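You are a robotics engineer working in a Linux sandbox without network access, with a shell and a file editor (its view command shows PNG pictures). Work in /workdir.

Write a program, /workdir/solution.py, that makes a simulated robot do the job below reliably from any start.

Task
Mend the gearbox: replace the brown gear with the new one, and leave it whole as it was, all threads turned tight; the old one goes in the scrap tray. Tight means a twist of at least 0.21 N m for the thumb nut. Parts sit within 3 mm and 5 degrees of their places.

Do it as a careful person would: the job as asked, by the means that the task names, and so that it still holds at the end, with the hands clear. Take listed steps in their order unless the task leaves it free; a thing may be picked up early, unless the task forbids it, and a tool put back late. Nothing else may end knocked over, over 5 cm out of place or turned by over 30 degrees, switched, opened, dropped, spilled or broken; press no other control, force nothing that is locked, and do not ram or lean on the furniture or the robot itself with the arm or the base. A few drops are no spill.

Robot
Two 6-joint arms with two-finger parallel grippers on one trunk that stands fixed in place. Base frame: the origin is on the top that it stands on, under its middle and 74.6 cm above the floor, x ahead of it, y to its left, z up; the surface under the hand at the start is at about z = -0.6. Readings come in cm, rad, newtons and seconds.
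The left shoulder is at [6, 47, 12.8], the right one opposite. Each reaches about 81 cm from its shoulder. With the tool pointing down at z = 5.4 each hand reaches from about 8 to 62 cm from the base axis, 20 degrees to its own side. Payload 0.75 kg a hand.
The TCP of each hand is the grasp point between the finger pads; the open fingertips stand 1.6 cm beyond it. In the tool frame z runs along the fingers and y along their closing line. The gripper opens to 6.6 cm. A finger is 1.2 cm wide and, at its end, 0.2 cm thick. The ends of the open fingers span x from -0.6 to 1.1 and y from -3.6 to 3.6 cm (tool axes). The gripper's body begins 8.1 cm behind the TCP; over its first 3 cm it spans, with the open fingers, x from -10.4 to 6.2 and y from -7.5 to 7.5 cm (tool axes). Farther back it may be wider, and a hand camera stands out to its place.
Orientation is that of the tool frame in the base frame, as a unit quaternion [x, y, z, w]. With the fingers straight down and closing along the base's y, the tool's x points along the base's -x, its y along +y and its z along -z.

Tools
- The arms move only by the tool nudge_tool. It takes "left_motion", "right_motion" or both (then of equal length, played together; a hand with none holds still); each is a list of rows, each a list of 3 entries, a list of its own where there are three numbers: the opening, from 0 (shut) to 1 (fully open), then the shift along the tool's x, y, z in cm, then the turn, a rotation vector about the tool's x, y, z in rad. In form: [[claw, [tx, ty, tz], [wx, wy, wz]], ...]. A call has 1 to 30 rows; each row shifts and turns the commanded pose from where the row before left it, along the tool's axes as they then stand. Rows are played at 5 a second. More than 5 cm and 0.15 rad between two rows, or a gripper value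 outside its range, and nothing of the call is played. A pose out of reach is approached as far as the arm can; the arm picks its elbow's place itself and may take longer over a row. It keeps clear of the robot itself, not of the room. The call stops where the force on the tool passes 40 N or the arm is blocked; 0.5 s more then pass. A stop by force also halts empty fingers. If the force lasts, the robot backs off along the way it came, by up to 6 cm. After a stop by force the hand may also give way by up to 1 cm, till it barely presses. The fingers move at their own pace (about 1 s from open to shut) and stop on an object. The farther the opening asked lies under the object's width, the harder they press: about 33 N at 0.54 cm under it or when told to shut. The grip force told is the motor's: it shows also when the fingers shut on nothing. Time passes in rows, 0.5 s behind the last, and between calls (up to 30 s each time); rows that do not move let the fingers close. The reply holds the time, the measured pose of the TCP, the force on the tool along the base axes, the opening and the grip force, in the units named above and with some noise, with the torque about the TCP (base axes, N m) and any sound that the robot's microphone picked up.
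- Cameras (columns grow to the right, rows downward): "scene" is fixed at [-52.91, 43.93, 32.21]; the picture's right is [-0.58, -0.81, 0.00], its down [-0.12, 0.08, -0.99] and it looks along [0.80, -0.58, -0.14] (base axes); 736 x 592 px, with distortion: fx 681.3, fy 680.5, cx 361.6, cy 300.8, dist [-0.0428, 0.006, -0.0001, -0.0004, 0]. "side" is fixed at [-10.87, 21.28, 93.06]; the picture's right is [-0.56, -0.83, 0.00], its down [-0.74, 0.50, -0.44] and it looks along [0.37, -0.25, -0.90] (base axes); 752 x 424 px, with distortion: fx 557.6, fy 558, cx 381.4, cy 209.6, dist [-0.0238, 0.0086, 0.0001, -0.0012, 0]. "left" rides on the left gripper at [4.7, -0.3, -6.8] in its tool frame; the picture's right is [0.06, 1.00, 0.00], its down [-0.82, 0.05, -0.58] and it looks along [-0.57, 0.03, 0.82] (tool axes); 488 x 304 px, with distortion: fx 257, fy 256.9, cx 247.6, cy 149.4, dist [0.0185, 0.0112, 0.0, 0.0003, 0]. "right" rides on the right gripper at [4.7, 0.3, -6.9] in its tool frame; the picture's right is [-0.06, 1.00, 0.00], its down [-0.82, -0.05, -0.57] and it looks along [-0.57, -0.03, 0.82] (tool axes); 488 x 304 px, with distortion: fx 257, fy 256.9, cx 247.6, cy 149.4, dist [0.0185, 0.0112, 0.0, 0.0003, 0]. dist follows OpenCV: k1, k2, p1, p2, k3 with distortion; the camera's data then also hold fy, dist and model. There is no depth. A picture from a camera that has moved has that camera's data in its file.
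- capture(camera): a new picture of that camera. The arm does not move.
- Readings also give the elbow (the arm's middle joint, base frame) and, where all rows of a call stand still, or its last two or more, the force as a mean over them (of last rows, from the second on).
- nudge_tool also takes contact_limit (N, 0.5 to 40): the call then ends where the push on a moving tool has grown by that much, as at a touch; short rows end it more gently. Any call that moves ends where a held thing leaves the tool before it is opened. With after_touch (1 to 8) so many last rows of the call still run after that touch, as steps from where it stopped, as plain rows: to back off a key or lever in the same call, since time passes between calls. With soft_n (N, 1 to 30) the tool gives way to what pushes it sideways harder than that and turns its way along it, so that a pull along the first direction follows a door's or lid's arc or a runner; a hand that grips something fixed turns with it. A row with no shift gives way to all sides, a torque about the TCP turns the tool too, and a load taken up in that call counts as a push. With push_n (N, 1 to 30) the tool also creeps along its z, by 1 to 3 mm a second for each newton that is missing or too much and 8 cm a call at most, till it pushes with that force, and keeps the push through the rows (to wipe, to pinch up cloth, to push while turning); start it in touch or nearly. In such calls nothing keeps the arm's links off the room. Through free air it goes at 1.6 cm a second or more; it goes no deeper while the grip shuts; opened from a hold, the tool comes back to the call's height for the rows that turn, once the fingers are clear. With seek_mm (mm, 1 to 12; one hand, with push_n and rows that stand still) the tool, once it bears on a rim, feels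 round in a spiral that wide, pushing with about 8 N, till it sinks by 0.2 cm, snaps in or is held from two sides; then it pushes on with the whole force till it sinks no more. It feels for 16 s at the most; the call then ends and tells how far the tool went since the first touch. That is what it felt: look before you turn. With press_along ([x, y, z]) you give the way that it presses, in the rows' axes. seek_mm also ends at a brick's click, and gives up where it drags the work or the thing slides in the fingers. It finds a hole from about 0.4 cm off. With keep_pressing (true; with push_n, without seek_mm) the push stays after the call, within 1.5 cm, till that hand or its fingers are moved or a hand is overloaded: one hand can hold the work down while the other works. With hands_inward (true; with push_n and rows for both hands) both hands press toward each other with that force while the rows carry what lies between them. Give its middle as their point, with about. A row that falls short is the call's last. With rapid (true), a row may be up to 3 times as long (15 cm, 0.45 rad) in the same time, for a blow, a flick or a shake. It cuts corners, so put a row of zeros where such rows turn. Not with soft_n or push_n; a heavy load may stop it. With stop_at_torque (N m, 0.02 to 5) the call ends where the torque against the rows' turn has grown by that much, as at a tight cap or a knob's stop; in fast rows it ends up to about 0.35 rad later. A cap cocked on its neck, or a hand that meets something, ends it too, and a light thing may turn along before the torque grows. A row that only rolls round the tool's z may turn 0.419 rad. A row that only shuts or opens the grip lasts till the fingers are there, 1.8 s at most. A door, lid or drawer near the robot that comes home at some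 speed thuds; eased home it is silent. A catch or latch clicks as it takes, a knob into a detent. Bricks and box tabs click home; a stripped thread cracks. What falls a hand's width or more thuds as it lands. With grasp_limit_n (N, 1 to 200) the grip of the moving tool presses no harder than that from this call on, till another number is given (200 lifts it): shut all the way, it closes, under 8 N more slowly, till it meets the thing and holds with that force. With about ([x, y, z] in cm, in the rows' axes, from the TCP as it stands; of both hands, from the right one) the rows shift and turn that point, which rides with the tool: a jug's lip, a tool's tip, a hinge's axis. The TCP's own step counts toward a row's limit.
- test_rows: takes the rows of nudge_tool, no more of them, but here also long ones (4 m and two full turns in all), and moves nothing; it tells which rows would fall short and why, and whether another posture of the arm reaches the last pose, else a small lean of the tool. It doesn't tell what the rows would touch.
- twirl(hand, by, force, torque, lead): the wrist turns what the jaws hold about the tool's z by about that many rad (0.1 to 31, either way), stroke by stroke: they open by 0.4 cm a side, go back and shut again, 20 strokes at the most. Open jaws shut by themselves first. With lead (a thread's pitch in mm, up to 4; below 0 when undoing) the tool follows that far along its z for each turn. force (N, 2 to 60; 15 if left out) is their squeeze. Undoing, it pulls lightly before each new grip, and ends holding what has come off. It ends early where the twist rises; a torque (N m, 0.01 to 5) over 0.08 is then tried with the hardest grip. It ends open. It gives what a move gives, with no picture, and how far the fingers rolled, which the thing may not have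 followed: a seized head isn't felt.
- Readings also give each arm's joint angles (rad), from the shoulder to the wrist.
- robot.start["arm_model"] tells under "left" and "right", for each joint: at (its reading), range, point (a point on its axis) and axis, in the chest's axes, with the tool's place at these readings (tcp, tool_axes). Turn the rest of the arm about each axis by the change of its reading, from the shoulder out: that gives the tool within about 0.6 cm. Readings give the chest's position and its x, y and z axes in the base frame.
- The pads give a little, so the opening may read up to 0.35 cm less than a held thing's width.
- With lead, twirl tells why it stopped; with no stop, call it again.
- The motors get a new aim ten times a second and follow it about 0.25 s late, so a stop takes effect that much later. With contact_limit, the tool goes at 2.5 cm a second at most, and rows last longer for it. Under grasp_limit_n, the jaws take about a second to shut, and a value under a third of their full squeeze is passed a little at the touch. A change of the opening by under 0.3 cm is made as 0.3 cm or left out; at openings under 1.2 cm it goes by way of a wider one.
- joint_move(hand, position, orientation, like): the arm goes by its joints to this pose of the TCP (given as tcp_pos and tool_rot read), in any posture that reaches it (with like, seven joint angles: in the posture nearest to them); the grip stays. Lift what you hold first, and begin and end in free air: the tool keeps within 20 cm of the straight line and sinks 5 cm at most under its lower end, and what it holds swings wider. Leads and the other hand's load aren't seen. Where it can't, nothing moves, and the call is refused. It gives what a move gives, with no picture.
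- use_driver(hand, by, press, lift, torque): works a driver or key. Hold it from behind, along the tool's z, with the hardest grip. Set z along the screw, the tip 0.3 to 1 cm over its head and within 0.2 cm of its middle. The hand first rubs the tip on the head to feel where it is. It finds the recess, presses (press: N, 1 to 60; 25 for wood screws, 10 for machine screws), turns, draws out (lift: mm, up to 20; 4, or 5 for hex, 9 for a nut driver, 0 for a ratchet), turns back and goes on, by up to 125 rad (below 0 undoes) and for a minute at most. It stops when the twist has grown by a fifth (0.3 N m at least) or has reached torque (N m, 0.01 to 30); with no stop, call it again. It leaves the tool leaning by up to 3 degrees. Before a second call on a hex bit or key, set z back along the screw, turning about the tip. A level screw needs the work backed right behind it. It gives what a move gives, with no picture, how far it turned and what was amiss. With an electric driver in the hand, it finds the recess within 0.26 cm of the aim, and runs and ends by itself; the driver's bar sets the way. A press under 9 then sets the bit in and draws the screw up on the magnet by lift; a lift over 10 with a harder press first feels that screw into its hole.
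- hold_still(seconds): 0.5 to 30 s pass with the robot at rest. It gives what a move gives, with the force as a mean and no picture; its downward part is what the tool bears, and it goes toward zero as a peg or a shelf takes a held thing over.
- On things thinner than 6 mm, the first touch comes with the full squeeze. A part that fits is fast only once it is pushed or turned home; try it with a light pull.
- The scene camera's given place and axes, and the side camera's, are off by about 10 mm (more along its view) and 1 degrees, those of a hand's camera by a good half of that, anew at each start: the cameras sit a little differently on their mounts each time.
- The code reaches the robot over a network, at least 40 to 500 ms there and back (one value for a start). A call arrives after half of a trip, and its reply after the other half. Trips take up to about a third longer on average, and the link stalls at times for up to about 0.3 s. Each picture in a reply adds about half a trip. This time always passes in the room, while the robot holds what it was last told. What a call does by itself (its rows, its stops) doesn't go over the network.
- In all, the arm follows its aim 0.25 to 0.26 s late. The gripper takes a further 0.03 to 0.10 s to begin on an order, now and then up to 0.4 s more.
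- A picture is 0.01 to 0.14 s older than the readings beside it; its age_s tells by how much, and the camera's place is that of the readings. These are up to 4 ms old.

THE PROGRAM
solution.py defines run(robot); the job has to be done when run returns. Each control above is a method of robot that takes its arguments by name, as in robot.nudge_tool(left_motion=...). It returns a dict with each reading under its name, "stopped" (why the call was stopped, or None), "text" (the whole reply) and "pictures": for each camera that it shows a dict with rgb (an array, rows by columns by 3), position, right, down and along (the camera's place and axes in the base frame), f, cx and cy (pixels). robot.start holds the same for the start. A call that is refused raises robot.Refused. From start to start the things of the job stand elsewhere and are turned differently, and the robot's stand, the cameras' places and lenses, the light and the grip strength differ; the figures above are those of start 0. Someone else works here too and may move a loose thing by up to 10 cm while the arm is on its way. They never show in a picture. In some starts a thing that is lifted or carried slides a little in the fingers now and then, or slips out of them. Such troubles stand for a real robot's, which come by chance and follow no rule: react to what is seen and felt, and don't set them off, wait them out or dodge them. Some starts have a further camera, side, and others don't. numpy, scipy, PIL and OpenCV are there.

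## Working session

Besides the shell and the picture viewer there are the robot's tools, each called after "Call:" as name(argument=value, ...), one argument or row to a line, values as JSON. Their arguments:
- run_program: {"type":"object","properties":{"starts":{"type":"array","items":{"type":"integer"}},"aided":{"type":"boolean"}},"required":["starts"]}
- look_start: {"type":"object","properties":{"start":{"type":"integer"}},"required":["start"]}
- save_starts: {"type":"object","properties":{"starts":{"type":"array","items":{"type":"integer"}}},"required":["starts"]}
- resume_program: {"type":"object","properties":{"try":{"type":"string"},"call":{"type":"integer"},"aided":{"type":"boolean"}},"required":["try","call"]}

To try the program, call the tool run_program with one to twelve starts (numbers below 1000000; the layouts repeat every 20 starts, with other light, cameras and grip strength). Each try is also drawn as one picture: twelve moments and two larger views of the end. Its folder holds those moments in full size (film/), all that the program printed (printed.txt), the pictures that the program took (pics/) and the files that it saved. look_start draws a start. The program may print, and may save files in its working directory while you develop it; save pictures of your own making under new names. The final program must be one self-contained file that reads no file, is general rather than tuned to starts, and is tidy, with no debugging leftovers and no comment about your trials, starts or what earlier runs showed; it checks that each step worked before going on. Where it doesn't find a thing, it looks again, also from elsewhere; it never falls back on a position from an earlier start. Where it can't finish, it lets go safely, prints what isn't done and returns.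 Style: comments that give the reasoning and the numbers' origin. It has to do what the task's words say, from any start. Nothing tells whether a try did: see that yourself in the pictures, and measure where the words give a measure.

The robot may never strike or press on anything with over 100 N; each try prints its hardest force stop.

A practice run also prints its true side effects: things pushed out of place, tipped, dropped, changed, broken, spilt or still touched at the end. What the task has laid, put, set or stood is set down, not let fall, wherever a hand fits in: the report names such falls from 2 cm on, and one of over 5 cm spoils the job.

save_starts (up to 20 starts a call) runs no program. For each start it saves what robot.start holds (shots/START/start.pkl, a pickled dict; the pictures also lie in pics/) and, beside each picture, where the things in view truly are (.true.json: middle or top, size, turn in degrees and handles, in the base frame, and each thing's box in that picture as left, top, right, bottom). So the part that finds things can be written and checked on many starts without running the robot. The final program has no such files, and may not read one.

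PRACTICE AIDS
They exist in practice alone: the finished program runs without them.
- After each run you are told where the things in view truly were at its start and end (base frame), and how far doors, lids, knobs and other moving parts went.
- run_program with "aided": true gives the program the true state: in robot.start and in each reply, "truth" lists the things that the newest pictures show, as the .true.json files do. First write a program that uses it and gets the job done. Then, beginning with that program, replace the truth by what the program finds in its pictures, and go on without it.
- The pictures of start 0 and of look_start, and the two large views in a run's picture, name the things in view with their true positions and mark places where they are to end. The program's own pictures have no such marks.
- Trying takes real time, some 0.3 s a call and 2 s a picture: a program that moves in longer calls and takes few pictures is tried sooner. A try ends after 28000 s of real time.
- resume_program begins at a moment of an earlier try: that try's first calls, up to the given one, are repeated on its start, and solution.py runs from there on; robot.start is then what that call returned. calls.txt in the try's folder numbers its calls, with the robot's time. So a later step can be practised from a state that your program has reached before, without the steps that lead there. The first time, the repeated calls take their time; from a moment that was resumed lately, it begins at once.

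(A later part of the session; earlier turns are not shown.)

```bash
cd /workdir/dev && cat src/30_view.py src/35_fit.py src/50_cell.py
```

```text
# ----------------------------------------------------------------------------
# Pictures
# ----------------------------------------------------------------------------

def features(rgb):
    """Log brightness and two hue axes: shadows change only the first."""
    red, green, blue = np.moveaxis(rgb, -1, 0)
    total = red + green + blue + 0.25  # the offset calms the grain of dark pixels
    return np.stack([0.3 * np.log(total), 1.5 * (red - blue) / total,
                     (2 * green - red - blue) / total], -1)


LOOKS = features(COLOURS)


class View:
    """One picture and its camera."""

    def __init__(self, picture):
        self.rgb = np.asarray(picture["rgb"], np.float32)
        self.size = np.array(self.rgb.shape[1::-1])
        self.focal = np.array([picture["f"], picture.get("fy", picture["f"])])
        self.centre = np.array([picture["cx"], picture["cy"]])
        self.lens = np.array(picture.get("dist", np.zeros(5)), float)
        axes = np.array([picture["right"], picture["down"], picture["along"]]).T
        self.camera = pose(picture["position"], turn_of(axes))
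        self.features = None

    def balance(self, bodies, grey):
        """Scale the colours so that the table is (1, 1, 1); grey serves if too little of it shows."""
        pixels = lattice(np.arange(0, self.size[0], 8), np.arange(0, self.size[1], 8))
        colours = self.rgb[pixels[:, 1], pixels[:, 0]]
        light = colours.mean(1)
        keep = ((self.cast(bodies, pixels)[0] < 0) & (np.ptp(colours, axis=1) < 0.35 * light)
                & (norm(self.on_level(pixels, 0) - self.camera[:3, 3], axis=1) < self.camera[2, 3] + 12))
        if keep.sum() > 40:
            # The darkest pixels are shade, and the lighter ones may be the leaflet.
            low, high = np.percentile(light[keep], (25, 60))
            grey = np.maximum(np.median(colours[keep & (light >= low) & (light <= high)], 0), 10)
        self.rgb = (self.rgb / grey).astype(np.float32)
        self.features = features(cv2.GaussianBlur(self.rgb, (0, 0), 0.7))
        return grey

    def mask(self, material):
        """The pixels of a material's hue; red, brown and yellow lie 28 degrees apart."""
        hue, typical = self.features[..., 1:], LOOKS[material, 1:]
        if material == BLACK:
            return (self.features[..., 0] < 0.3 * np.log(2.0)) & (norm(hue, axis=2) < 0.12)
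        share = hue @ typical / (typical @ typical)
        spread = (30 if material == BLUE else 14) * DEG
        return (share > 0.45) & (unit(hue) @ unit(typical) > np.cos(spread))

    def project(self, points):
        """Pixels of points that are given in the camera's frame."""
        flat = np.clip(points[..., :2] / np.maximum(points[..., 2:], 0.2), -2.5, 2.5)
        x, y = flat[..., :1], flat[..., 1:]
        k1, k2, p1, p2, k3 = self.lens
        r2 = x * x + y * y
        flat = flat * (1 + r2 * (k1 + r2 * (k2 + r2 * k3)) + 2 * p1 * y + 2 * p2 * x) + r2 * (p2, p1)
        return flat * self.focal + self.centre

    def pixels_of(self, points):
        return self.project(carry(inv(self.camera), points))

    def rays(self, pixels):
        """Rays in the camera's frame, of depth 1."""
        matrix = np.diag([*self.focal, 1.0])
        matrix[:2, 2] = self.centre
        flat = cv2.undistortPoints(np.array(pixels, float).reshape(-1, 1, 2), matrix, self.lens)
        return np.c_[flat[:, 0], np.ones(len(flat))]

    def on_level(self, pixels, height):
        """Where the pixels' rays meet a level plane (far off if they do not)."""
        rays = self.rays(pixels) @ self.camera[:3, :3].T
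        reach = (height - self.camera[2, 3]) / np.minimum(rays[:, 2:], -1e-3)
        return self.camera[:3, 3] + rays * reach

    def inside(self, pixels, margin=2):
        return ((pixels > margin) & (pixels < self.size - 1 - margin)).all(-1)

    @staticmethod
    def sample(image, pixels):
        return cv2.remap(image, pixels.astype(np.float32), None, cv2.INTER_LINEAR,
                         borderMode=cv2.BORDER_REPLICATE)

    def cast(self, bodies, pixels):
        """Body number (-1: none), solid, material and depth seen at each pixel.

        A body is a shape with its pose in the camera's frame.
        """
        count = len(pixels)
        body, solid = np.full(count, -1), np.zeros(count, int)
        material, depth = np.full(count, TABLE), np.full(count, np.inf)
        rays = self.rays(pixels) if count else np.zeros((0, 3))
        for number, (shape, place) in enumerate(bodies):
            reach, hit = shape.cast(inv(place)[:3, 3], rays @ place[:3, :3])
            nearer = reach < depth
            body[nearer], solid[nearer], depth[nearer] = number, hit[nearer], reach[nearer]
            material[nearer] = shape.materials[hit[nearer]]
        return body, solid, material, depth

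    def covered(self, bodies):
        """A mask of the pixels on or right beside the bodies."""
        pixels = lattice(np.arange(1, self.size[1], 3), np.arange(1, self.size[0], 3))[:, ::-1]
        mask = (self.cast(bodies, pixels)[0] >= 0).reshape(-1, (self.size[0] + 1) // 3)
        return cv2.resize(ndimage.binary_dilation(mask, iterations=2).astype(np.float32), self.size.tolist())


class Outline:
    """Points on the visible outline of some bodies, and the edges found near them."""

    def __init__(self, view, bodies, chosen, reach):
        """Search reach pixels to either side of the chosen bodies' outlines."""
        spacing = 3.0 if reach < 6 else 5.0
        pieces = [self.trace(view, number, *bodies[number], spacing) for number in chosen]
        body, solid, points, pixels, normals, depth, where = map(np.concatenate, zip(*pieces))
        within = view.cast(bodies, pixels - 0.6 * normals)
        keep = (within[0] == body) & ((within[1] == solid) | (abs(within[3] - depth) < 0.1))
        body, points, pixels, normals, depth, where, inner = (
            values[keep] for values in (body, points, pixels, normals, depth, where, within[2]))
        # An edge counts where two unlike materials meet, each wider than the blur.
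        deeper = view.cast(bodies, pixels - 2.2 * normals)[2]
        _, _, outer, behind = view.cast(bodies, pixels + 0.6 * normals)
        farther = view.cast(bodies, pixels + 2.2 * normals)[2]
        contrast = LOOKS[inner] - LOOKS[outer]
        keep = ((deeper == inner) & (farther == outer) & (behind > depth - 0.3)
                & (inner != UNSURE) & (outer != UNSURE) & (norm(contrast, axis=1) > 0.12))
        self.body, self.points, self.pixels, self.normals, self.where, self.inner, self.outer = (
            values[keep] for values in (body, points, pixels, normals, where, inner, outer))
        self.offsets, self.weights = np.zeros(0), np.zeros(0)
        if keep.any():
            self.search(view, contrast[keep], reach)
        self.found = self.pixels + self.normals * self.offsets[:, None]

    @staticmethod
    def trace(view, number, shape, place, spacing):
        edges = shape.outline(inv(place)[:3, 3])
        ends = view.project(carry(place, shape.vertices))[edges[:, :2]]
        lengths = np.minimum(norm(ends[:, 1] - ends[:, 0], axis=1), 900) + 1e-9
        total = np.cumsum(lengths)
        marks = np.arange(spacing / 2, total[-1] if len(total) else 0, spacing)
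        index = np.searchsorted(total, marks)
        share = 1 - (total[index] - marks) / lengths[index]
        edges = edges[index]
        first, second = shape.vertices[edges[:, 0]], shape.vertices[edges[:, 1]]
        points = first + share[:, None] * (second - first)
        seen = carry(place, points)
        pixels = view.project(seen)
        along = unit(view.project(carry(place, points + 0.01 * unit(second - first))) - pixels)
        normals = along[:, ::-1] * (1, -1)
        inward = view.project(carry(place, points + 0.01 * (shape.middles[edges[:, 4]] - points))) - pixels
        normals *= -np.sign((normals * inward).sum(1))[:, None]
        keep = view.inside(pixels, 4) & (seen[:, 2] > 1)
        return [values[keep] for values in (
            np.full(len(points), number), edges[:, 4], points, pixels, normals, seen[:, 2],
            np.c_[edges[:, :2], share])]

    def search(self, view, contrast, reach):
        step = 0.5 if reach < 10 else 1.0
        offsets = np.arange(-reach - 2, reach + 2 + step / 2, step)
        lines = self.pixels[:, None] + offsets[:, None] * self.normals[:, None]
        # Where the hue differs, trust it rather than the shading.
        coloured = norm(contrast[:, 1:], axis=1) > 0.2
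        aim = contrast * np.where(coloured[:, None], (0.3, 1, 1), 1)
        profile = (view.sample(view.features, lines) * aim[:, None]).sum(2)
        profile /= (aim * contrast).sum(1)[:, None]
        blur = max(0.7, reach / 10)
        fall = -ndimage.gaussian_filter1d(profile, blur / step, order=1, mode="nearest") / step
        fall *= 2.5 * np.hypot(blur, 1.2)  # now about 1 at an edge of the expected contrast
        peaks = (fall >= np.roll(fall, 1, 1)) & (fall > np.roll(fall, -1, 1)) & (abs(offsets) <= reach)
        merit = np.where(peaks, np.minimum(fall, 0.9), 0) * np.exp(-0.7 * (offsets / reach) ** 2)
        best = merit.argmax(1)
        rows = np.arange(len(best))
        self.offsets = offsets[best]
        self.weights = np.clip((fall[rows, best] - 0.2) / 0.3, 0, 1) * peaks[rows, best]
        # Ratios shift a blurred edge to its darker side; the plain colours do not.
        near = np.arange(-2.5, 2.6, 0.5)
        for _ in range(2):
            lines = self.pixels[:, None] + (self.offsets[:, None] + near)[..., None] * self.normals[:, None]
            colours = view.sample(view.rgb, lines)
            change = colours[:, :2].mean(1) - colours[:, -2:].mean(1)
            change -= 0.7 * coloured[:, None] * change.mean(1, keepdims=True)
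            slope = np.maximum(-np.diff((colours * change[:, None]).sum(2)), 0) ** 2 + 1e-12
            self.offsets = self.offsets + slope @ (near[:-1] + 0.25) / slope.sum(1)

    def misfit(self, view, places):
        """Each point's distance from its edge in pixels, and how that changes.

        The change is per shift and per turn of the point about the camera,
        along the camera's axes.
        """
        places = np.asarray(places)[self.body]
        seen = np.einsum("nij,nj->ni", places[:, :3, :3], self.points) + places[:, :3, 3]
        error = ((self.found - view.project(seen)) * self.normals).sum(1)
        across = self.normals * view.focal / seen[:, 2:]
        pull = np.c_[across, -(across * seen[:, :2]).sum(1) / seen[:, 2]]
        return error, np.c_[pull, np.cross(seen, pull)]
def fit(view, bodies, chosen, doubt, reaches, move=np.eye(4)):
    """Move the chosen bodies as one until their outline lies on the picture's edges.

    doubt is the covariance of that move (in the camera's frame). Gives the move,
    the information that the edges hold about it, the number of outline points
    that met an edge, and their share of all that should have.
    """
    prior = inv(doubt)
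    information, hits = np.zeros((6, 6)), np.zeros(0)

    def places():
        return [move @ place if k in chosen else place for k, (_, place) in enumerate(bodies)]

    for reach in reaches:
        outline = Outline(view, [(body[0], place) for body, place in zip(bodies, places())], chosen, reach)
        for round_ in range(5):
            error, change = outline.misfit(view, places())
            # Single points are good to 0.3 px, but neighbours share their errors.
            weights = outline.weights / (1 + (error / max(reach / (1 + round_), 0.8)) ** 2) ** 2
            weights /= max(reach / 4, 0.7) ** 2
            information = (change.T * weights) @ change
            so_far = np.r_[move[:3, 3], turn_of(move)]
            step = np.linalg.solve(information + prior, (change.T * weights) @ error - prior @ so_far)
            move = pose(step[:3], step[3:]) @ move
        hits = outline.weights * (abs(outline.misfit(view, places())[0]) < 0.9)
    view.__dict__.setdefault("drawn", []).append(outline)  #DBG
    return move, information, hits.sum(), hits.sum() / max(len(hits), 1)


def reaches_for(pixels):
    """Search widths from this many pixels down to the blur's."""
    return [reach for reach in (32, 20, 12, 7) if reach < 1.6 * pixels] + [4, 2.5]
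# ----------------------------------------------------------------------------
# What is known about the work place
# ----------------------------------------------------------------------------

class Cell:
    """The arms, the parts, and a Kalman filter over the robot's own errors.

    The state holds the gearbox's place (x, y, z, yaw) and, for each arm, its
    joints' zero errors, its sag, its foot, its camera's seat and a rest ("play") that is
    valid only near the present posture. Every picture of the gearbox refines it.
    """

    # The task's figures: degrees at the wrist, millimetres at the fingertips, and
    # for a camera's seat half a degree and some millimetres, more along its view.
    ARM_DOUBT = np.r_[[0.012] * 3, 0.06, 0.025, 0.06, 0.005, 0.005, [0.3] * 3, 0.35, 0.35, 1.1, [0.01] * 3]
    PLAY = np.array([0.04, 0.04, 0.06, 0.004, 0.004, 0.002])  # what the error model leaves over
    BLUR = np.diag(np.r_[[0.015] * 3, [0.001] * 3] ** 2)  # no picture is better than this
    FIRST_DOUBT = np.diag(np.r_[4, 4, 0.7, 0.15, np.tile(np.r_[ARM_DOUBT, PLAY], 2)] ** 2)

    def __init__(self, robot):
        self.robot = robot
        self.state = np.zeros(50)
        self.doubt = self.FIRST_DOUBT.copy()
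        self.arms = [Arm(self, "left", 4), Arm(self, "right", 27)]
        turn = 2 * np.pi
        self.wheel = Part("hand wheel", WHEEL, turn, upright(PINION_X, 0, WHEEL_Z), SQUARE_TOP, 1.5, 5.0)
        self.nuts = [Part("thumb nut", NUT, turn / 12, upright(x, 0, NUT_Z), STUD_TOP, 0.45, 2.75)
                     for x in (-STUD_X, STUD_X)]
        self.bar = Part("bridge bar", BAR, turn, upright(0, 0, BAR_Z), SQUARE_TOP, 0.2, 2.55)
        self.old, self.new = (Part(name, shape, turn / GEAR_TEETH, upright(GEAR_X, 0, GEAR_Z), PIN_TOP, 1.4, 2.05)
                              for name, shape in (("brown gear", OLD_GEAR), ("new gear", NEW_GEAR)))
        self.new.local = None
        self.pinion = Part("pinion", PINION, turn / PINION_TEETH, upright(PINION_X, 0, GEAR_Z))
        self.large = Part("large gear", LARGE_GEAR, turn / LARGE_TEETH, upright(LARGE_X, 0, GEAR_Z))
        self.tray, self.leaflet = Part("scrap tray", TRAY, np.pi), Part("leaflet", LEAFLET, turn)
        self.plate = Part("plate", PLATE, turn, np.eye(4))
        self.parts = []  # filled once the gearbox is found

    @property
    def work(self):
        """The work frame in the robot's base frame."""
        return upright(*self.state[:4])

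    def call(self, name, **arguments):
        reply = getattr(self.robot, name)(**arguments)
        dbg_reply(name, reply)  #DBG
        for arm in self.arms:
            arm.read(reply)
            self.fade_play(arm, arm.joints)
        return reply

    def fade_play(self, arm, joints):
        kept = np.exp(-norm(joints - arm.played_at) / 0.5)
        arm.played_at = joints
        self.state[arm.play] *= kept
        self.doubt[arm.play] *= kept
        self.doubt[:, arm.play] *= kept
        self.doubt[arm.play, arm.play] += (1 - kept ** 2) * np.diag(self.PLAY ** 2)

    def snap(self, arm):
        """A picture from a hand, with its camera's pose in the work frame."""
        view = View(self.robot.capture(camera=arm.side)["pictures"][arm.side])
        mount = inv(arm.reading) @ view.camera
        arm.mounts.append(np.r_[mount[:3, 3], turn_of(mount)])
        view.arm, view.joints, view.width = arm, arm.joints, arm.width
        view.camera = self.camera_of(view, self.state)
        arm.grey = view.balance(self.bodies(view)[0], arm.grey)
        dbg_view(view)  #DBG
        return view

    @staticmethod
    def camera_of(view, state):
        return view.arm.true_tool(view.joints, state) @ view.arm.true_mount(state)

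    def bodies(self, view, fingers=FINGER_MASKS, without=()):
        """All that the view should show, in the camera's frame, and each part's number."""
        to_camera, to_tool = inv(view.camera), inv(view.arm.true_mount(self.state))
        parts = [part for part in self.parts if part.local is not None and part not in without]
        bodies = [(shape, to_tool @ upright(y=side * view.width / 2)) for shape, side in zip(fingers, (-1, 1))]
        bodies += [(STAND, to_camera @ inv(self.work))] + [(part.shape, to_camera @ part.place) for part in parts]
        return bodies, {part: 3 + k for k, part in enumerate(parts)}

    def clearance(self, points, without=()):
        """How far the points are from all that stands on the table."""
        things = [(STAND, inv(self.work))] + [
            (part.shape, part.local) for part in self.parts
            if part.local is not None and not part.holder and part not in without]
        return np.min([shape.distance(carry(inv(place), points)) for shape, place in things], 0)

    def learn(self, view, bodies, chosen, camera_for, distance, starts):
        """One filter step from bodies whose pose camera_for(state) is relative to.

        starts are guesses at how the bodies are displaced, in the camera's frame.
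        """
        camera = camera_for(self.state)
        change = np.zeros((6, len(self.state)))
        for k in [*range(4), *range(view.arm.offsets.start, view.arm.play.stop)]:
            moved = inv(camera_for(self.state + 1e-4 * np.eye(len(self.state))[k])) @ camera
            change[:, k] = np.r_[moved[:3, 3], turn_of(moved)] / 1e-4
        doubt = change @ self.doubt @ change.T + self.BLUR
        sway = np.c_[np.diag((1, 1, 0.5)) / distance, [(0, 1, 0), (-1, 0, 0), (0, 0, 0.5)]]
        pixels = 3 * view.focal[0] * np.sqrt(np.trace(sway @ doubt @ sway.T))
        move, information, hits, share = max(
            (fit(view, bodies, chosen, doubt, reaches_for(np.clip(pixels, 5, 18)), start) for start in starts),
            key=lambda result: result[2] * result[3])
        step = np.r_[move[:3, 3], turn_of(move)]
        dbg("learn", chosen, "px %.0f hits %.0f share %.2f" % (pixels, hits, share), step[:3], step[3:] / DEG)  #DBG
        if hits < 25 or share < 0.5:
            return False
        gain = self.doubt @ change.T @ inv(doubt)
        self.state += gain @ step
        self.doubt -= gain @ (doubt - inv(inv(doubt) + information)) @ gain.T
        view.camera = self.camera_of(view, self.state)
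        return True

    def learn_mount(self, view):
        """The fingers ride with the camera, so their outline tells how it is seated."""
        spread = np.sqrt(np.diag(self.doubt)[view.arm.mount][2])
        starts = [upright(z=k * spread) for k in ((-2, -1, 0, 1, 2) if spread > 0.3 else (0,))]
        return self.learn(view, self.bodies(view, FINGERS)[0], [0, 1], view.arm.true_mount, 9.0, starts)

    def learn_arm(self, view, also=(), guesses=(np.eye(4),)):
        """The plate is screwed down, so its outline tells where the camera is."""
        bodies, numbers = self.bodies(view)
        return self.learn(view, bodies, [numbers[part] for part in (self.plate, *also)],
                          lambda state: self.camera_of(view, state), 1.1 * view.camera[2, 3],
                          [inv(view.camera) @ guess @ view.camera for guess in guesses])

    def look(self, arm, also=()):
        view = self.snap(arm)
        self.learn_arm(view, also)
        return view

    def locate(self, view, part, shift=0.3, rise=0.1, tilt=0.01, any_yaw=False, guesses=None, need=0.6):
        """Refine a part's pose within the given doubts; gives whether it is there."""
        guesses = [part.place] if guesses is None else guesses
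        yaw = min(part.period / 6, 0.2)
        if any_yaw:
            count = 3 if part.period < 1 else 12
            guesses = [guess @ upright(yaw=wrap(k * part.period / count, part.period))
                       for guess in guesses for k in range(count)]
        kept, best = part.local, (0, 0, None)
        for guess in guesses:
            part.place = guess
            bodies, numbers = self.bodies(view)
            # The doubts hold about the part's middle, along the work frame's axes.
            middle = carry(bodies[numbers[part]][1], (0, 0, min(part.shape.high[2] / 2 + 0.4, 2.2)))
            axes = view.camera[:3, :3].T
            spread = np.block([[axes, np.cross(middle, axes.T).T], [np.zeros((3, 3)), axes]])
            spread = spread * (shift, shift, rise, tilt, tilt, yaw)
            pixels = 2.5 * view.focal[0] * max(shift, rise) / middle[2]
            move, _, hits, share = fit(view, bodies, [numbers[part]], spread @ spread.T, reaches_for(pixels))
            if hits >= 12 and hits * share ** 2 > best[0]:
                best = (hits * share ** 2, share, view.camera @ move @ inv(view.camera) @ guess)
                view.best = view.drawn[-1]  #DBG
            view.drawn.pop()  #DBG
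        part.local = kept
        dbg_located(self, view, part, best)  #DBG
        if best[1] >= need:
            part.place = best[2]
        return best[1] >= need
```

```bash
cd /workdir/dev && cat src/55_find.py src/60_moves.py src/80_job.py
```

```text
# ----------------------------------------------------------------------------
# Finding things whose place is not known
# ----------------------------------------------------------------------------

def blobs(view, mask, height, least, most):
    """The middles of the mask's patches of so many square cm, largest first."""
    mask = cv2.morphologyEx(mask.astype(np.uint8), cv2.MORPH_OPEN, np.ones((3, 3), np.uint8))
    found = []
    for contour in cv2.findContours(mask, cv2.RETR_EXTERNAL, cv2.CHAIN_APPROX_SIMPLE)[0]:
        outline = view.on_level(cv2.convexHull(contour)[:, 0], height)[:, :2].astype(np.float32)
        area = cv2.contourArea(outline)
        if least < area < most:
            found.append((area, cv2.minEnclosingCircle(outline)[0]))
    return sorted(found, reverse=True)


def spot_gearbox(view):
    """A score and a rough pose: a red wheel with a blue plate under it."""
    on_plate = lattice(np.arange(-12, 12.1), (-4.2, -3.4, 3.4, 4.2), (1.0,))
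    beside = np.r_[lattice(np.arange(-12, 12.1), (-6.5, 6.5), (1.0,)),
                   lattice((-15, 15), np.arange(-4, 4.1), (1.0,))]
    points, signs = np.r_[on_plate, beside], np.r_[np.ones(len(on_plate)), -np.ones(len(beside))]
    blue, best = view.mask(BLUE).astype(np.float32), (0, np.eye(4))
    for _, middle in blobs(view, view.mask(RED), WHEEL_Z + 2.4, 6, 45)[:4]:
        frames = [upright(*(middle + shift), 0, yaw) @ upright(-PINION_X)
                  for shift in lattice((-1, 0, 1), (-1, 0, 1)) for yaw in np.arange(0, 360, 4) * DEG]
        pixels = view.pixels_of([carry(frame, points) for frame in frames])
        scores = (view.sample(blue, pixels) * view.inside(pixels)) @ signs
        if scores.max() > best[0]:
            best = (scores.max(), frames[scores.argmax()])
    return best


class Mosaic:
    """Pictures laid on one level plane, without what is known to stand in them."""

    STEP = 0.2

    def __init__(self, cell, views, middle, radius, height, without=()):
        marks = np.arange(-radius, radius + 0.01, self.STEP)
        self.points = (lattice(marks, marks, (height,)) + (*middle, 0)).reshape(len(marks), -1, 3)
        self.seen, self.light, self.edges = np.zeros((3, len(marks), len(marks)), np.float32)
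        for view in views:
            taken = view.covered(cell.bodies(view, without=without)[0])
            seen = carry(inv(view.camera), self.points)
            pixels = view.project(seen)
            # Near and steep views are the sharper and the better placed.
            weight = np.minimum(1, (30 / norm(seen, axis=2)) ** 3) * view.inside(pixels, 4) * (seen[..., 2] > 1)
            weight = (weight * (view.sample(taken, pixels) < 0.1)).astype(np.float32)
            light = view.sample(view.features[..., 0] - np.float32(LOOKS[TABLE, 0]), pixels) / 0.3
            along_x, along_y = np.gradient(cv2.GaussianBlur(light, (0, 0), 0.6))
            slope = along_x + 1j * along_y
            # Squared, a slope keeps its direction but not its sign; a step of 4 % counts half.
            self.edges = self.edges + weight * slope ** 2 / (abs(slope) ** 2 + 0.04 ** 2)
            self.light += weight * np.clip(light, 0, 0.5)
            self.seen += weight
        self.edges, self.light = (values / (self.seen + 0.01) for values in (self.edges, self.light))
        self.seen = self.seen / (self.seen + 0.01)

    def best(self, yaws, values, strips, score):
        """The best score and pose of a pattern of strips (x, y, half length, half width).

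        values(yaw) is the map to be averaged over each strip; score turns the means into one.
        """
        size, best = len(self.seen), (-1, None)
        for yaw in yaws:
            turn = cv2.getRotationMatrix2D(((size - 1) / 2,) * 2, -yaw / DEG, 1)
            turned = cv2.warpAffine(np.dstack([values(yaw), self.seen]).astype(np.float32), turn, (size, size))
            means = []
            for strip in strips:
                x, y, half_x, half_y = np.round(np.divide(strip, self.STEP)).astype(int)
                sums = cv2.blur(turned, (2 * half_y + 1, 2 * half_x + 1), borderType=cv2.BORDER_CONSTANT)
                mean = sums[..., 0] / (0.85 * sums[..., 1] + 0.15)
                means.append(cv2.warpAffine(mean, np.float32([(1, 0, -y), (0, 1, -x)]), (size, size)))
            scores = score(*means)
            if scores.max() > best[0]:
                spot = (np.array(np.unravel_index(scores.argmax(), scores.shape)) - (size - 1) / 2) * self.STEP
                best = (scores.max(), upright(*self.points.mean((0, 1))[:2], 0, yaw) @ upright(*spot))
        return best

    def rectangle(self, half_x, half_y):
        """An outline, be it lighter or darker than the table: steel shows either way."""
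        def score(front, back, left, right):
            return (np.maximum([front, back, -left, -right], 0) + 0.1).prod(0) ** 0.25 - 0.1

        strips = [(sign * half_x, 0, 0.2, 0.85 * half_y) for sign in (1, -1)]
        strips += [(0, sign * half_y, 0.85 * half_x, 0.2) for sign in (1, -1)]
        return self.best(np.arange(0, 180, 2.5) * DEG, lambda yaw: (self.edges * np.exp(-2j * yaw)).real, strips, score)

    def white_edge(self, facing):
        """The leaflet's lower edge: 42 cm of paper with the darker table before it."""
        strips = [(0, 1.2, 21, 1.0), (0, -1.2, 21, 1.0), (0, 5, 21, 3.0)]
        return self.best(facing + np.arange(-60, 61, 3) * DEG, lambda yaw: self.light, strips,
                         lambda foot, before, face: np.minimum(foot, face + 0.1) - before)
# ----------------------------------------------------------------------------
# Getting about and looking around
# ----------------------------------------------------------------------------

class Scout(Cell):
    """Moves the hands through free air, and finds the things of the job."""

    HIGH = 31.0  # of a TCP whose fingers pass over everything, the 27 cm leaflet too

    def __init__(self, robot):
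        super().__init__(robot)
        self.away = set()  # the arms that wait at their own side

    def room(self, arm, tool, opening, without=()):
        """The clearance of each corner of a hand and of what it carries."""
        balls = hand_points(opening)
        if arm.load:
            low, high = arm.load.shape.low, arm.load.shape.high
            under = lattice(np.linspace(low[0], high[0], int(high[0]) * 2 + 1), (low[1], 0, high[1]), (0,))
            balls = np.r_[balls, np.c_[carry(arm.load.local, under), np.zeros(len(under))]]
        points = carry(tool, balls[:, :3])
        return np.minimum(self.clearance(points, without), points[:, 2] + 0.3) - balls[:, 3]

    def route(self, arm, goal):
        """The lowest way to a pose that keeps 1.5 cm clear, or as much as its ends do.

        It runs straight in the joint angles, so it stays within reach and the wrist
        turns the way that its limits allow.
        """
        now, opening = arm.tool, max(arm.width, arm.opening)
        needed = min(1.5, *(self.room(arm, end, opening).min() - 0.2 for end in (now, goal)))
        for detour in (False, True):
            for height in (0, 6, 8, 10, 12, 14, 17, 21, 26, self.HIGH):
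                corners = [raised(end, max(0, height - end[2, 3])) for end in (now, goal)] + [goal]
                if detour:
                    corners.insert(1, inv(self.work) @ upright(19, 20 * arm.outward, max(height, 10)) @ DOWN)
                postures = [arm.posture(corner) for corner in corners]
                if postures[-1] is None:
                    raise Trouble("the %s arm does not reach there" % arm.side)
                postures = [arm.joints] + [joints for joints in postures if joints is not None]
                way = [arm.true_tool(joints, self.state) for a, b in zip(postures, postures[1:])
                       for joints in np.linspace(a, b, int(abs((b - a) * (35, 35, 25, 10, 10, 9)).max()) + 2)[1:]]
                if all(self.room(arm, tool, opening).min() > needed for tool in way):
                    return way
        raise Trouble("there is no free way for the %s arm" % arm.side)

    def go(self, arm, goal):
        """Only one arm is over the work at a time."""
        for other in self.arms:
            if other is not arm:
                self.withdraw(other)
        self.away.discard(arm)
        arm.move(self.route(arm, goal), 2.0 if arm.load else 3.0, rest=2)

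    def withdraw(self, arm):
        if arm not in self.away:
            arm.move(self.route(arm, inv(self.work) @ upright(21, 37 * arm.outward, self.HIGH) @ DOWN))
            self.away.add(arm)

    def go_to_see(self, arm, target, height, yaw):
        """Aim a hand's camera at a spot, from above it or else from nearer the arm's own side."""
        target = np.array([*target[:2], 1.0])
        homeward = unit(carry(inv(self.work), (20, 40 * arm.outward, 0)) - target)
        for turn, back in lattice((0, 0.6, -0.6, 1.5, -1.5), np.arange(0, 33, 4)):
            position = target + back * homeward
            position[2] = height
            # 20 degrees off the tool's axis the view passes just beyond the fingertips.
            distance = norm(target - position)
            tool = upright(*position, yaw + turn) @ DOWN
            sight = unit(tool[:3, :3] @ (4.7 - (distance + 6.8) * np.tan(20 * DEG), 0, distance))
            lean = np.cross(sight, unit(target - position))
            tool = nudged(tool, np.r_[0, 0, 0, unit(lean) * np.arcsin(norm(lean))])
            if (sight @ unit(target - position) > 0.6 and arm.posture(tool) is not None
                    and self.room(arm, tool, arm.OPEN).min() > 2.5):
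                self.go(arm, tool)
                return True
        return False

    def nearest_arm(self, place):
        return self.arms[0] if (self.work @ place)[1, 3] > 0 else self.arms[1]

    def overview(self, arm, spots=((20, 8), (32, 14), (30, 28), (10, 22))):
        """Pictures of an arm's half of the table, from above all that stands on it."""
        views = []
        for x, y in spots:
            for lean in (20, 10, 0, -10):  # the camera looks as steeply down as the wrist allows
                tool = inv(self.work) @ pose((x, y * arm.outward, self.HIGH), (0, lean * DEG, 0)) @ DOWN
                if arm.posture(tool) is not None:
                    self.go(arm, tool)
                    views.append(self.look(arm) if self.parts else self.snap(arm))
                    break
        return views

    def learn_afresh(self, view):
        """A filter step from a picture of the whole gearbox, however rough the state is."""
        self.fade_play(view.arm, view.joints)
        view.camera = self.camera_of(view, self.state)
        self.learn_mount(view)
        score, guess = spot_gearbox(view)
        dbg("spot", view.n, score, show(guess))  #DBG
        return score > 15 and self.learn_arm(view, [self.wheel, self.bar, *self.nuts], [np.eye(4), guess])

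    def find_gearbox(self):
        views = []
        for spots in (((20, 8), (32, 14), (30, 28), (10, 22)), ((12, 10), (27, 12), (20, 22))):
            for arm in self.arms:
                views += self.overview(arm, spots)
            for view in views:
                self.learn_mount(view)
            for view in views:
                view.camera = self.camera_of(view, self.state)
            spotted = sorted(((*spot_gearbox(view), view) for view in views), key=lambda item: -item[0])
            score, guess, _ = spotted[0]
            if score > 30:
                self.state[:4] = *guess[:2, 3], -0.5, yaw_of(guess)
                self.parts = [self.plate, self.wheel, *self.nuts, self.bar, self.old, self.new,
                              self.pinion, self.large, self.tray, self.leaflet]
                return [view for _, _, view in spotted]
        raise Trouble("the gearbox is not in sight")

    def survey(self):
        """Find the gearbox, learn the arms' errors from it, then find the other things."""
        for arm in self.arms:  # back and up leads away from the leaflet's face
            arm.move([upright(21, y, self.HIGH) @ DOWN for y in (arm.reading[1, 3], 37 * arm.outward)])
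            self.away.add(arm)
        wide, close = self.find_gearbox(), []
        for view in wide:
            self.learn_afresh(view)
        self.find_leaflet(wide)
        # Views at unlike headings tell the wrist's errors from the camera's.
        for arm in self.arms[::-1]:
            end = np.sign(carry(inv(self.work), arm.chain.points[0])[0])
            for x, height, heading in ((2, 19, 0), (5, 15, -90), (4, 15, 35)):
                if self.go_to_see(arm, (x * end, 0), height, heading * arm.outward * DEG - self.state[3]):
                    close.append(self.snap(arm))
                    self.learn_afresh(close[-1])
        # The first steps were linearised far from the truth, so weigh all pictures anew.
        self.doubt = self.FIRST_DOUBT.copy()
        taught = [view.arm for view in close + wide if self.learn_afresh(view)]
        if min(taught.count(arm) for arm in self.arms) < 2:
            raise Trouble("the gearbox does not look as expected")
        for arm in self.arms:
            self.fade_play(arm, arm.joints)
        self.find_leaflet(close + wide)
        dbg_survey(self, close + wide)  #DBG
        for part in (self.new, self.tray):
            self.find(part, close + wide)

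    def find_leaflet(self, views):
        mosaic = Mosaic(self, views, (0, 0), 50, 0.3, [self.leaflet])
        score, place = mosaic.white_edge(-np.pi / 2 - self.state[3])
        dbg("leaflet", score, show(place), true_leaflet())  #DBG
        self.leaflet.local = place if score > 0.1 else None

    def candidates(self, part, views, middle, radius):
        """Places within radius of the middle where the pictures may show a part, best first."""
        if part in (self.tray, self.bar):
            half_x, half_y, height = (6.35, 4.85, 2.4) if part is self.tray else part.shape.high
            score, place = Mosaic(self, views, middle, radius + half_x, height, [part]).rectangle(half_x, half_y)
            dbg("rectangle", part.name, score, show(place), true_of(part, place[:3, 3]))  #DBG
            return [place] if score > 0.3 else []
        # A part may lie on the gearbox or in the tray, but is none of the things of its own colour.
        colour, (reach, _, top) = part.shape.materials[0], part.shape.high
        under = [other for other in self.parts if other is part
                 or (colour not in other.shape.materials and other is not self.leaflet)]
        found = []
        for view in views:
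            mask = view.mask(colour) & (view.covered(self.bodies(view, without=under)[0]) < 0.5)
            found += [(abs(area / (3.5 * reach ** 2) - 1), *spot)
                      for area, spot in blobs(view, mask, 0.45 * top, reach ** 2, 7 * reach ** 2)]
        places = []
        for _, *spot in sorted(found):
            if norm(np.subtract(spot, middle)) < radius and all(norm(spot - place[:2, 3]) > 2 for place in places):
                places.append(upright(*spot))
        return places[:4]

    def confirm(self, part, middle):
        """Look closely at a spot from up to three sides; gives whether the part is near it."""
        views = []
        arm = self.nearest_arm(upright(*middle))
        for heading in (0, -80, 70):
            if not self.go_to_see(arm, middle, 17, heading * arm.outward * DEG - self.state[3]):
                continue
            views.append(self.look(arm))
            guesses = self.candidates(part, views if part is self.tray else views[-1:], middle, 14)
            if part is self.tray and guesses:
                part.local = guesses[0]
                return True
            if part is self.bar:
                guesses += [guess @ upright(yaw=np.pi) for guess in guesses]
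            if guesses and self.locate(views[-1], part, 0.6, 0.4, 0.03, part is not self.bar, guesses):
                return True
        return False

    def find(self, part, views=()):
        """Look for a loose thing where it was, in the given pictures, and then all over the table."""
        if part.local is not None and self.confirm(part, part.place[:2, 3]):
            return
        for again in (False, True):
            if again:
                views = [view for arm in self.arms for view in self.overview(arm)]
            if views and any(self.confirm(part, place[:2, 3]) for place in self.candidates(part, views, (0, 0), 45)):
                return
        raise Trouble("the %s is not in sight" % part.name)
# ----------------------------------------------------------------------------
# The job
# ----------------------------------------------------------------------------

class Job(Fitter):
    """Decides which hand brings each part where, and tries again after trouble."""

    def turns_for(self, part):
        if part is self.bar:
            return [0, np.pi]
        return (np.arange(8) + 0.5 * (part in self.nuts)) * np.pi / 4

    def easiest(self, arm, part, *places):
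        """The least strain of one grip on a part at all these places, and its turn."""
        return min((sum(self.strain(arm, part, place, turn) for place in places), turn)
                   for turn in self.turns_for(part))

    def best_heading(self, arm, target, period):
        """Of the targets that are as good as this one, the easiest for the present grip."""
        part = arm.load
        turn = yaw_of(arm.tool) - yaw_of(part.place)
        return min((target @ upright(yaw=yaw) for yaw in np.arange(0, 2 * np.pi - 0.01, period)),
                   key=lambda place: self.strain(arm, part, place, turn)
                   + 0.1 * abs(wrap(yaw_of(place) - yaw_of(part.place))))

    def free_spot(self, part, arms, turn):
        """A bare place on the table near the part, where all these arms can handle it."""
        marks = np.arange(-40.0, 41)
        spots = lattice(marks, marks, (0,))
        space = np.min([self.clearance(spots + (0, 0, height), [part]) for height in (0.2, 1.0, 2.2)], 0)
        outer = carry(self.work, spots)
        space = np.minimum(space, outer[:, 0] + 2)  # the table may end just behind the mast
        reaches = {arm: norm((outer - arm.chain.points[0])[:, :2], axis=1) for arm in self.arms}
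        farthest = np.max([reaches[arm] for arm in arms], 0)
        costs = norm((spots - part.place[:3, 3])[:, :2], axis=1) + 2 * np.maximum(farthest - 48, 0)
        # The narrow strip that both arms reach is kept for passing parts across.
        shared = np.clip(58 - np.max(list(reaches.values()), 0), 0, 6) * 3 * (len(arms) == 1)
        half_length, half_width = part.shape.high[:2]
        options = []
        for yaw in np.arange(-90, 91, 15) * DEG if part is self.bar else (0,):
            line = np.linspace(-1, 1, 13)[:, None] * (half_length - half_width) * (np.cos(yaw), np.sin(yaw))
            under = (spots[:, None, :2] + line - marks[0]).transpose(2, 0, 1)
            gaps, blocks = (ndimage.map_coordinates(values.reshape(len(marks), -1), under, order=1)
                            for values in (space - half_width, shared))
            total = costs + 6 * np.maximum(4 - gaps.min(1), 0) + blocks.max(1) + 3 * abs(yaw)
            options += [(total[k], *spots[k], yaw) for k in np.flatnonzero((gaps.min(1) > 1.2) & (farthest < 55))]
        for _, *spot in sorted(options)[:400:4]:
            place = upright(*spot)
            if part is self.bar and self.strain(arms[0], part, place, turn) > 3:
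                continue
            if all(self.easiest(arm, part, place)[0] < 3 for arm in arms):
                return place
        raise Trouble("there is no free spot for the %s" % part.name)

    def plan(self, part, target):
        """The arm and grip for a part, and the arms that must reach a stop on the table, if any."""
        source, options, givers = self.resting(part), [], []
        for arm in self.arms:
            strain, turn = self.easiest(arm, part, source)
            options.append((strain + 100 * (target is not None), turn, arm, target is None))
            if target is not None:
                giving = self.easiest(arm, part, target)[0]
                givers.append((giving, arm))
                # A gear or nut fits at any heading, so its two ends do not depend on each other.
                both = (strain + giving, turn) if part.period < 1 else self.easiest(arm, part, source, target)
                options.append((*both, arm, True))
        strain, turn, arm, direct = min(options, key=lambda option: option[0])
        giving, giver = min(givers, key=lambda option: option[0], default=(0, arm))
        dbg("plan", part.name, arm.side, strain, turn / DEG, direct)  #DBG
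        if strain + giving == np.inf:
            raise Trouble("no hand reaches the %s or its place" % part.name)
        return arm, turn, [] if direct and target is not None else [arm] + [giver] * (giver is not arm)

    def put_aside(self, arm, spot):
        self.set_down(arm, spot if arm.load is self.bar else self.best_heading(arm, spot, np.pi / 6))

    def pick_up(self, arm, part, turn):
        if part in self.nuts and part.near_seat(1.0):
            self.unscrew(arm, part)
        else:
            self.take(arm, part, turn)
        self.lift(arm)

    def fetch(self, part, target):
        """Get a part into a hand that reaches the target, by way of the table if need be."""
        for _ in range(3):
            arm, turn, stop = self.plan(part, target)
            spot = self.free_spot(part, stop, turn) if stop else None
            self.pick_up(arm, part, turn)
            if not stop:
                return arm
            self.put_aside(arm, spot)
        raise Trouble("the %s cannot be passed across" % part.name)

    def remove(self, part):
        if self.clearance(carry(part.place, [(0, 0, 0)]), [part]).min() > 3:
            return  # an earlier attempt has left it on the table
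        arm, turn, stop = self.plan(part, None)
        spot = self.free_spot(part, stop, turn)
        self.pick_up(arm, part, turn)
        self.put_aside(arm, spot)

    def in_tray(self, part):
        return (abs((inv(self.tray.place) @ part.place)[:3, 3]) < (4.5, 3.0, 1.2)).all()

    def scrap(self, part):
        self.find(self.tray)
        if not self.in_tray(part):
            target = raised(self.tray.place, TRAY_FLOOR)
            arm = self.fetch(part, target)
            self.put_aside(arm, target)
            self.find(self.tray)
        if not self.in_tray(part):
            raise Trouble("the %s is not in the tray" % part.name)

    def read_teeth(self):
        """See how the pinion and the large gear stand: the new gear and the wheel must match."""
        arm = min(self.arms, key=lambda arm: self.easiest(arm, self.new, self.new.seat)[0])
        for gear in (self.pinion, self.large):
            for heading in (0, 60, -60):
                arm.opening = arm.OPEN
                if (self.go_to_see(arm, gear.seat[:2, 3], 12, heading * DEG - self.state[3])
                        and self.locate(self.look(arm), gear, 0.08, 0.1, 0.01, True, [gear.seat], 0.5)):
                    break
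            else:
                raise Trouble("the %s is not in its place" % gear.name)
        pinion, large = (wrap(yaw_of(gear.place), gear.period) for gear in (self.pinion, self.large))
        phase = np.angle(np.exp(-1j * pinion * PINION_TEETH) + np.exp(-1j * large * LARGE_TEETH))
        self.new.seat = upright(GEAR_X, 0, GEAR_Z, phase / GEAR_TEETH)
        self.wheel.seat = upright(PINION_X, 0, WHEEL_Z, pinion)

    def refit(self, part):
        if part in (self.new, self.bar):
            self.read_teeth()
        arm = self.fetch(part, part.seat)
        self.fit(arm, self.best_heading(arm, part.seat, part.period))
        self.let_go(arm)
        if not part.near_seat(0.3) or tilt_of(part.place) > 4 * DEG:
            raise Trouble("the %s does not sit in its place" % part.name)

    def tighten(self, nut):
        if nut.near_seat(0.9):
            arm, turn, _ = self.plan(nut, None)
            self.take(arm, nut, turn)
        else:
            arm = self.fetch(nut, nut.seat)
        twist = self.screw_on(arm, nut)
        self.let_go(arm)
        if not nut.near_seat(0.3):
            raise Trouble("the thumb nut is tight before it is down")
        print("thumb nut tightened to %.2f N m" % twist)

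    def recover(self, part):
        """After trouble: get the hands empty and clear, and see where the part is."""
        raise

    def mend(self):
        steps = [(self.remove, part) for part in (self.wheel, *self.nuts, self.bar)]
        steps += [(self.scrap, self.old), (self.refit, self.new), (self.refit, self.bar)]
        steps += [(self.tighten, nut) for nut in self.nuts[::-1]] + [(self.refit, self.wheel)]
        steps = steps[getattr(self, "done", 0):]  #DBG
        for step, part in steps:
            checkpoint(self, self, "s%d" % getattr(self, "done", 0))  #DBG
            dbg("STEP", step.__name__, part.name)  #DBG
            step(part)
            self.done = getattr(self, "done", 0) + 1  #DBG


def run(robot):
    job = Job(robot)
    job.survey()
    job.mend()
    for arm in job.arms:
        job.withdraw(arm)
```

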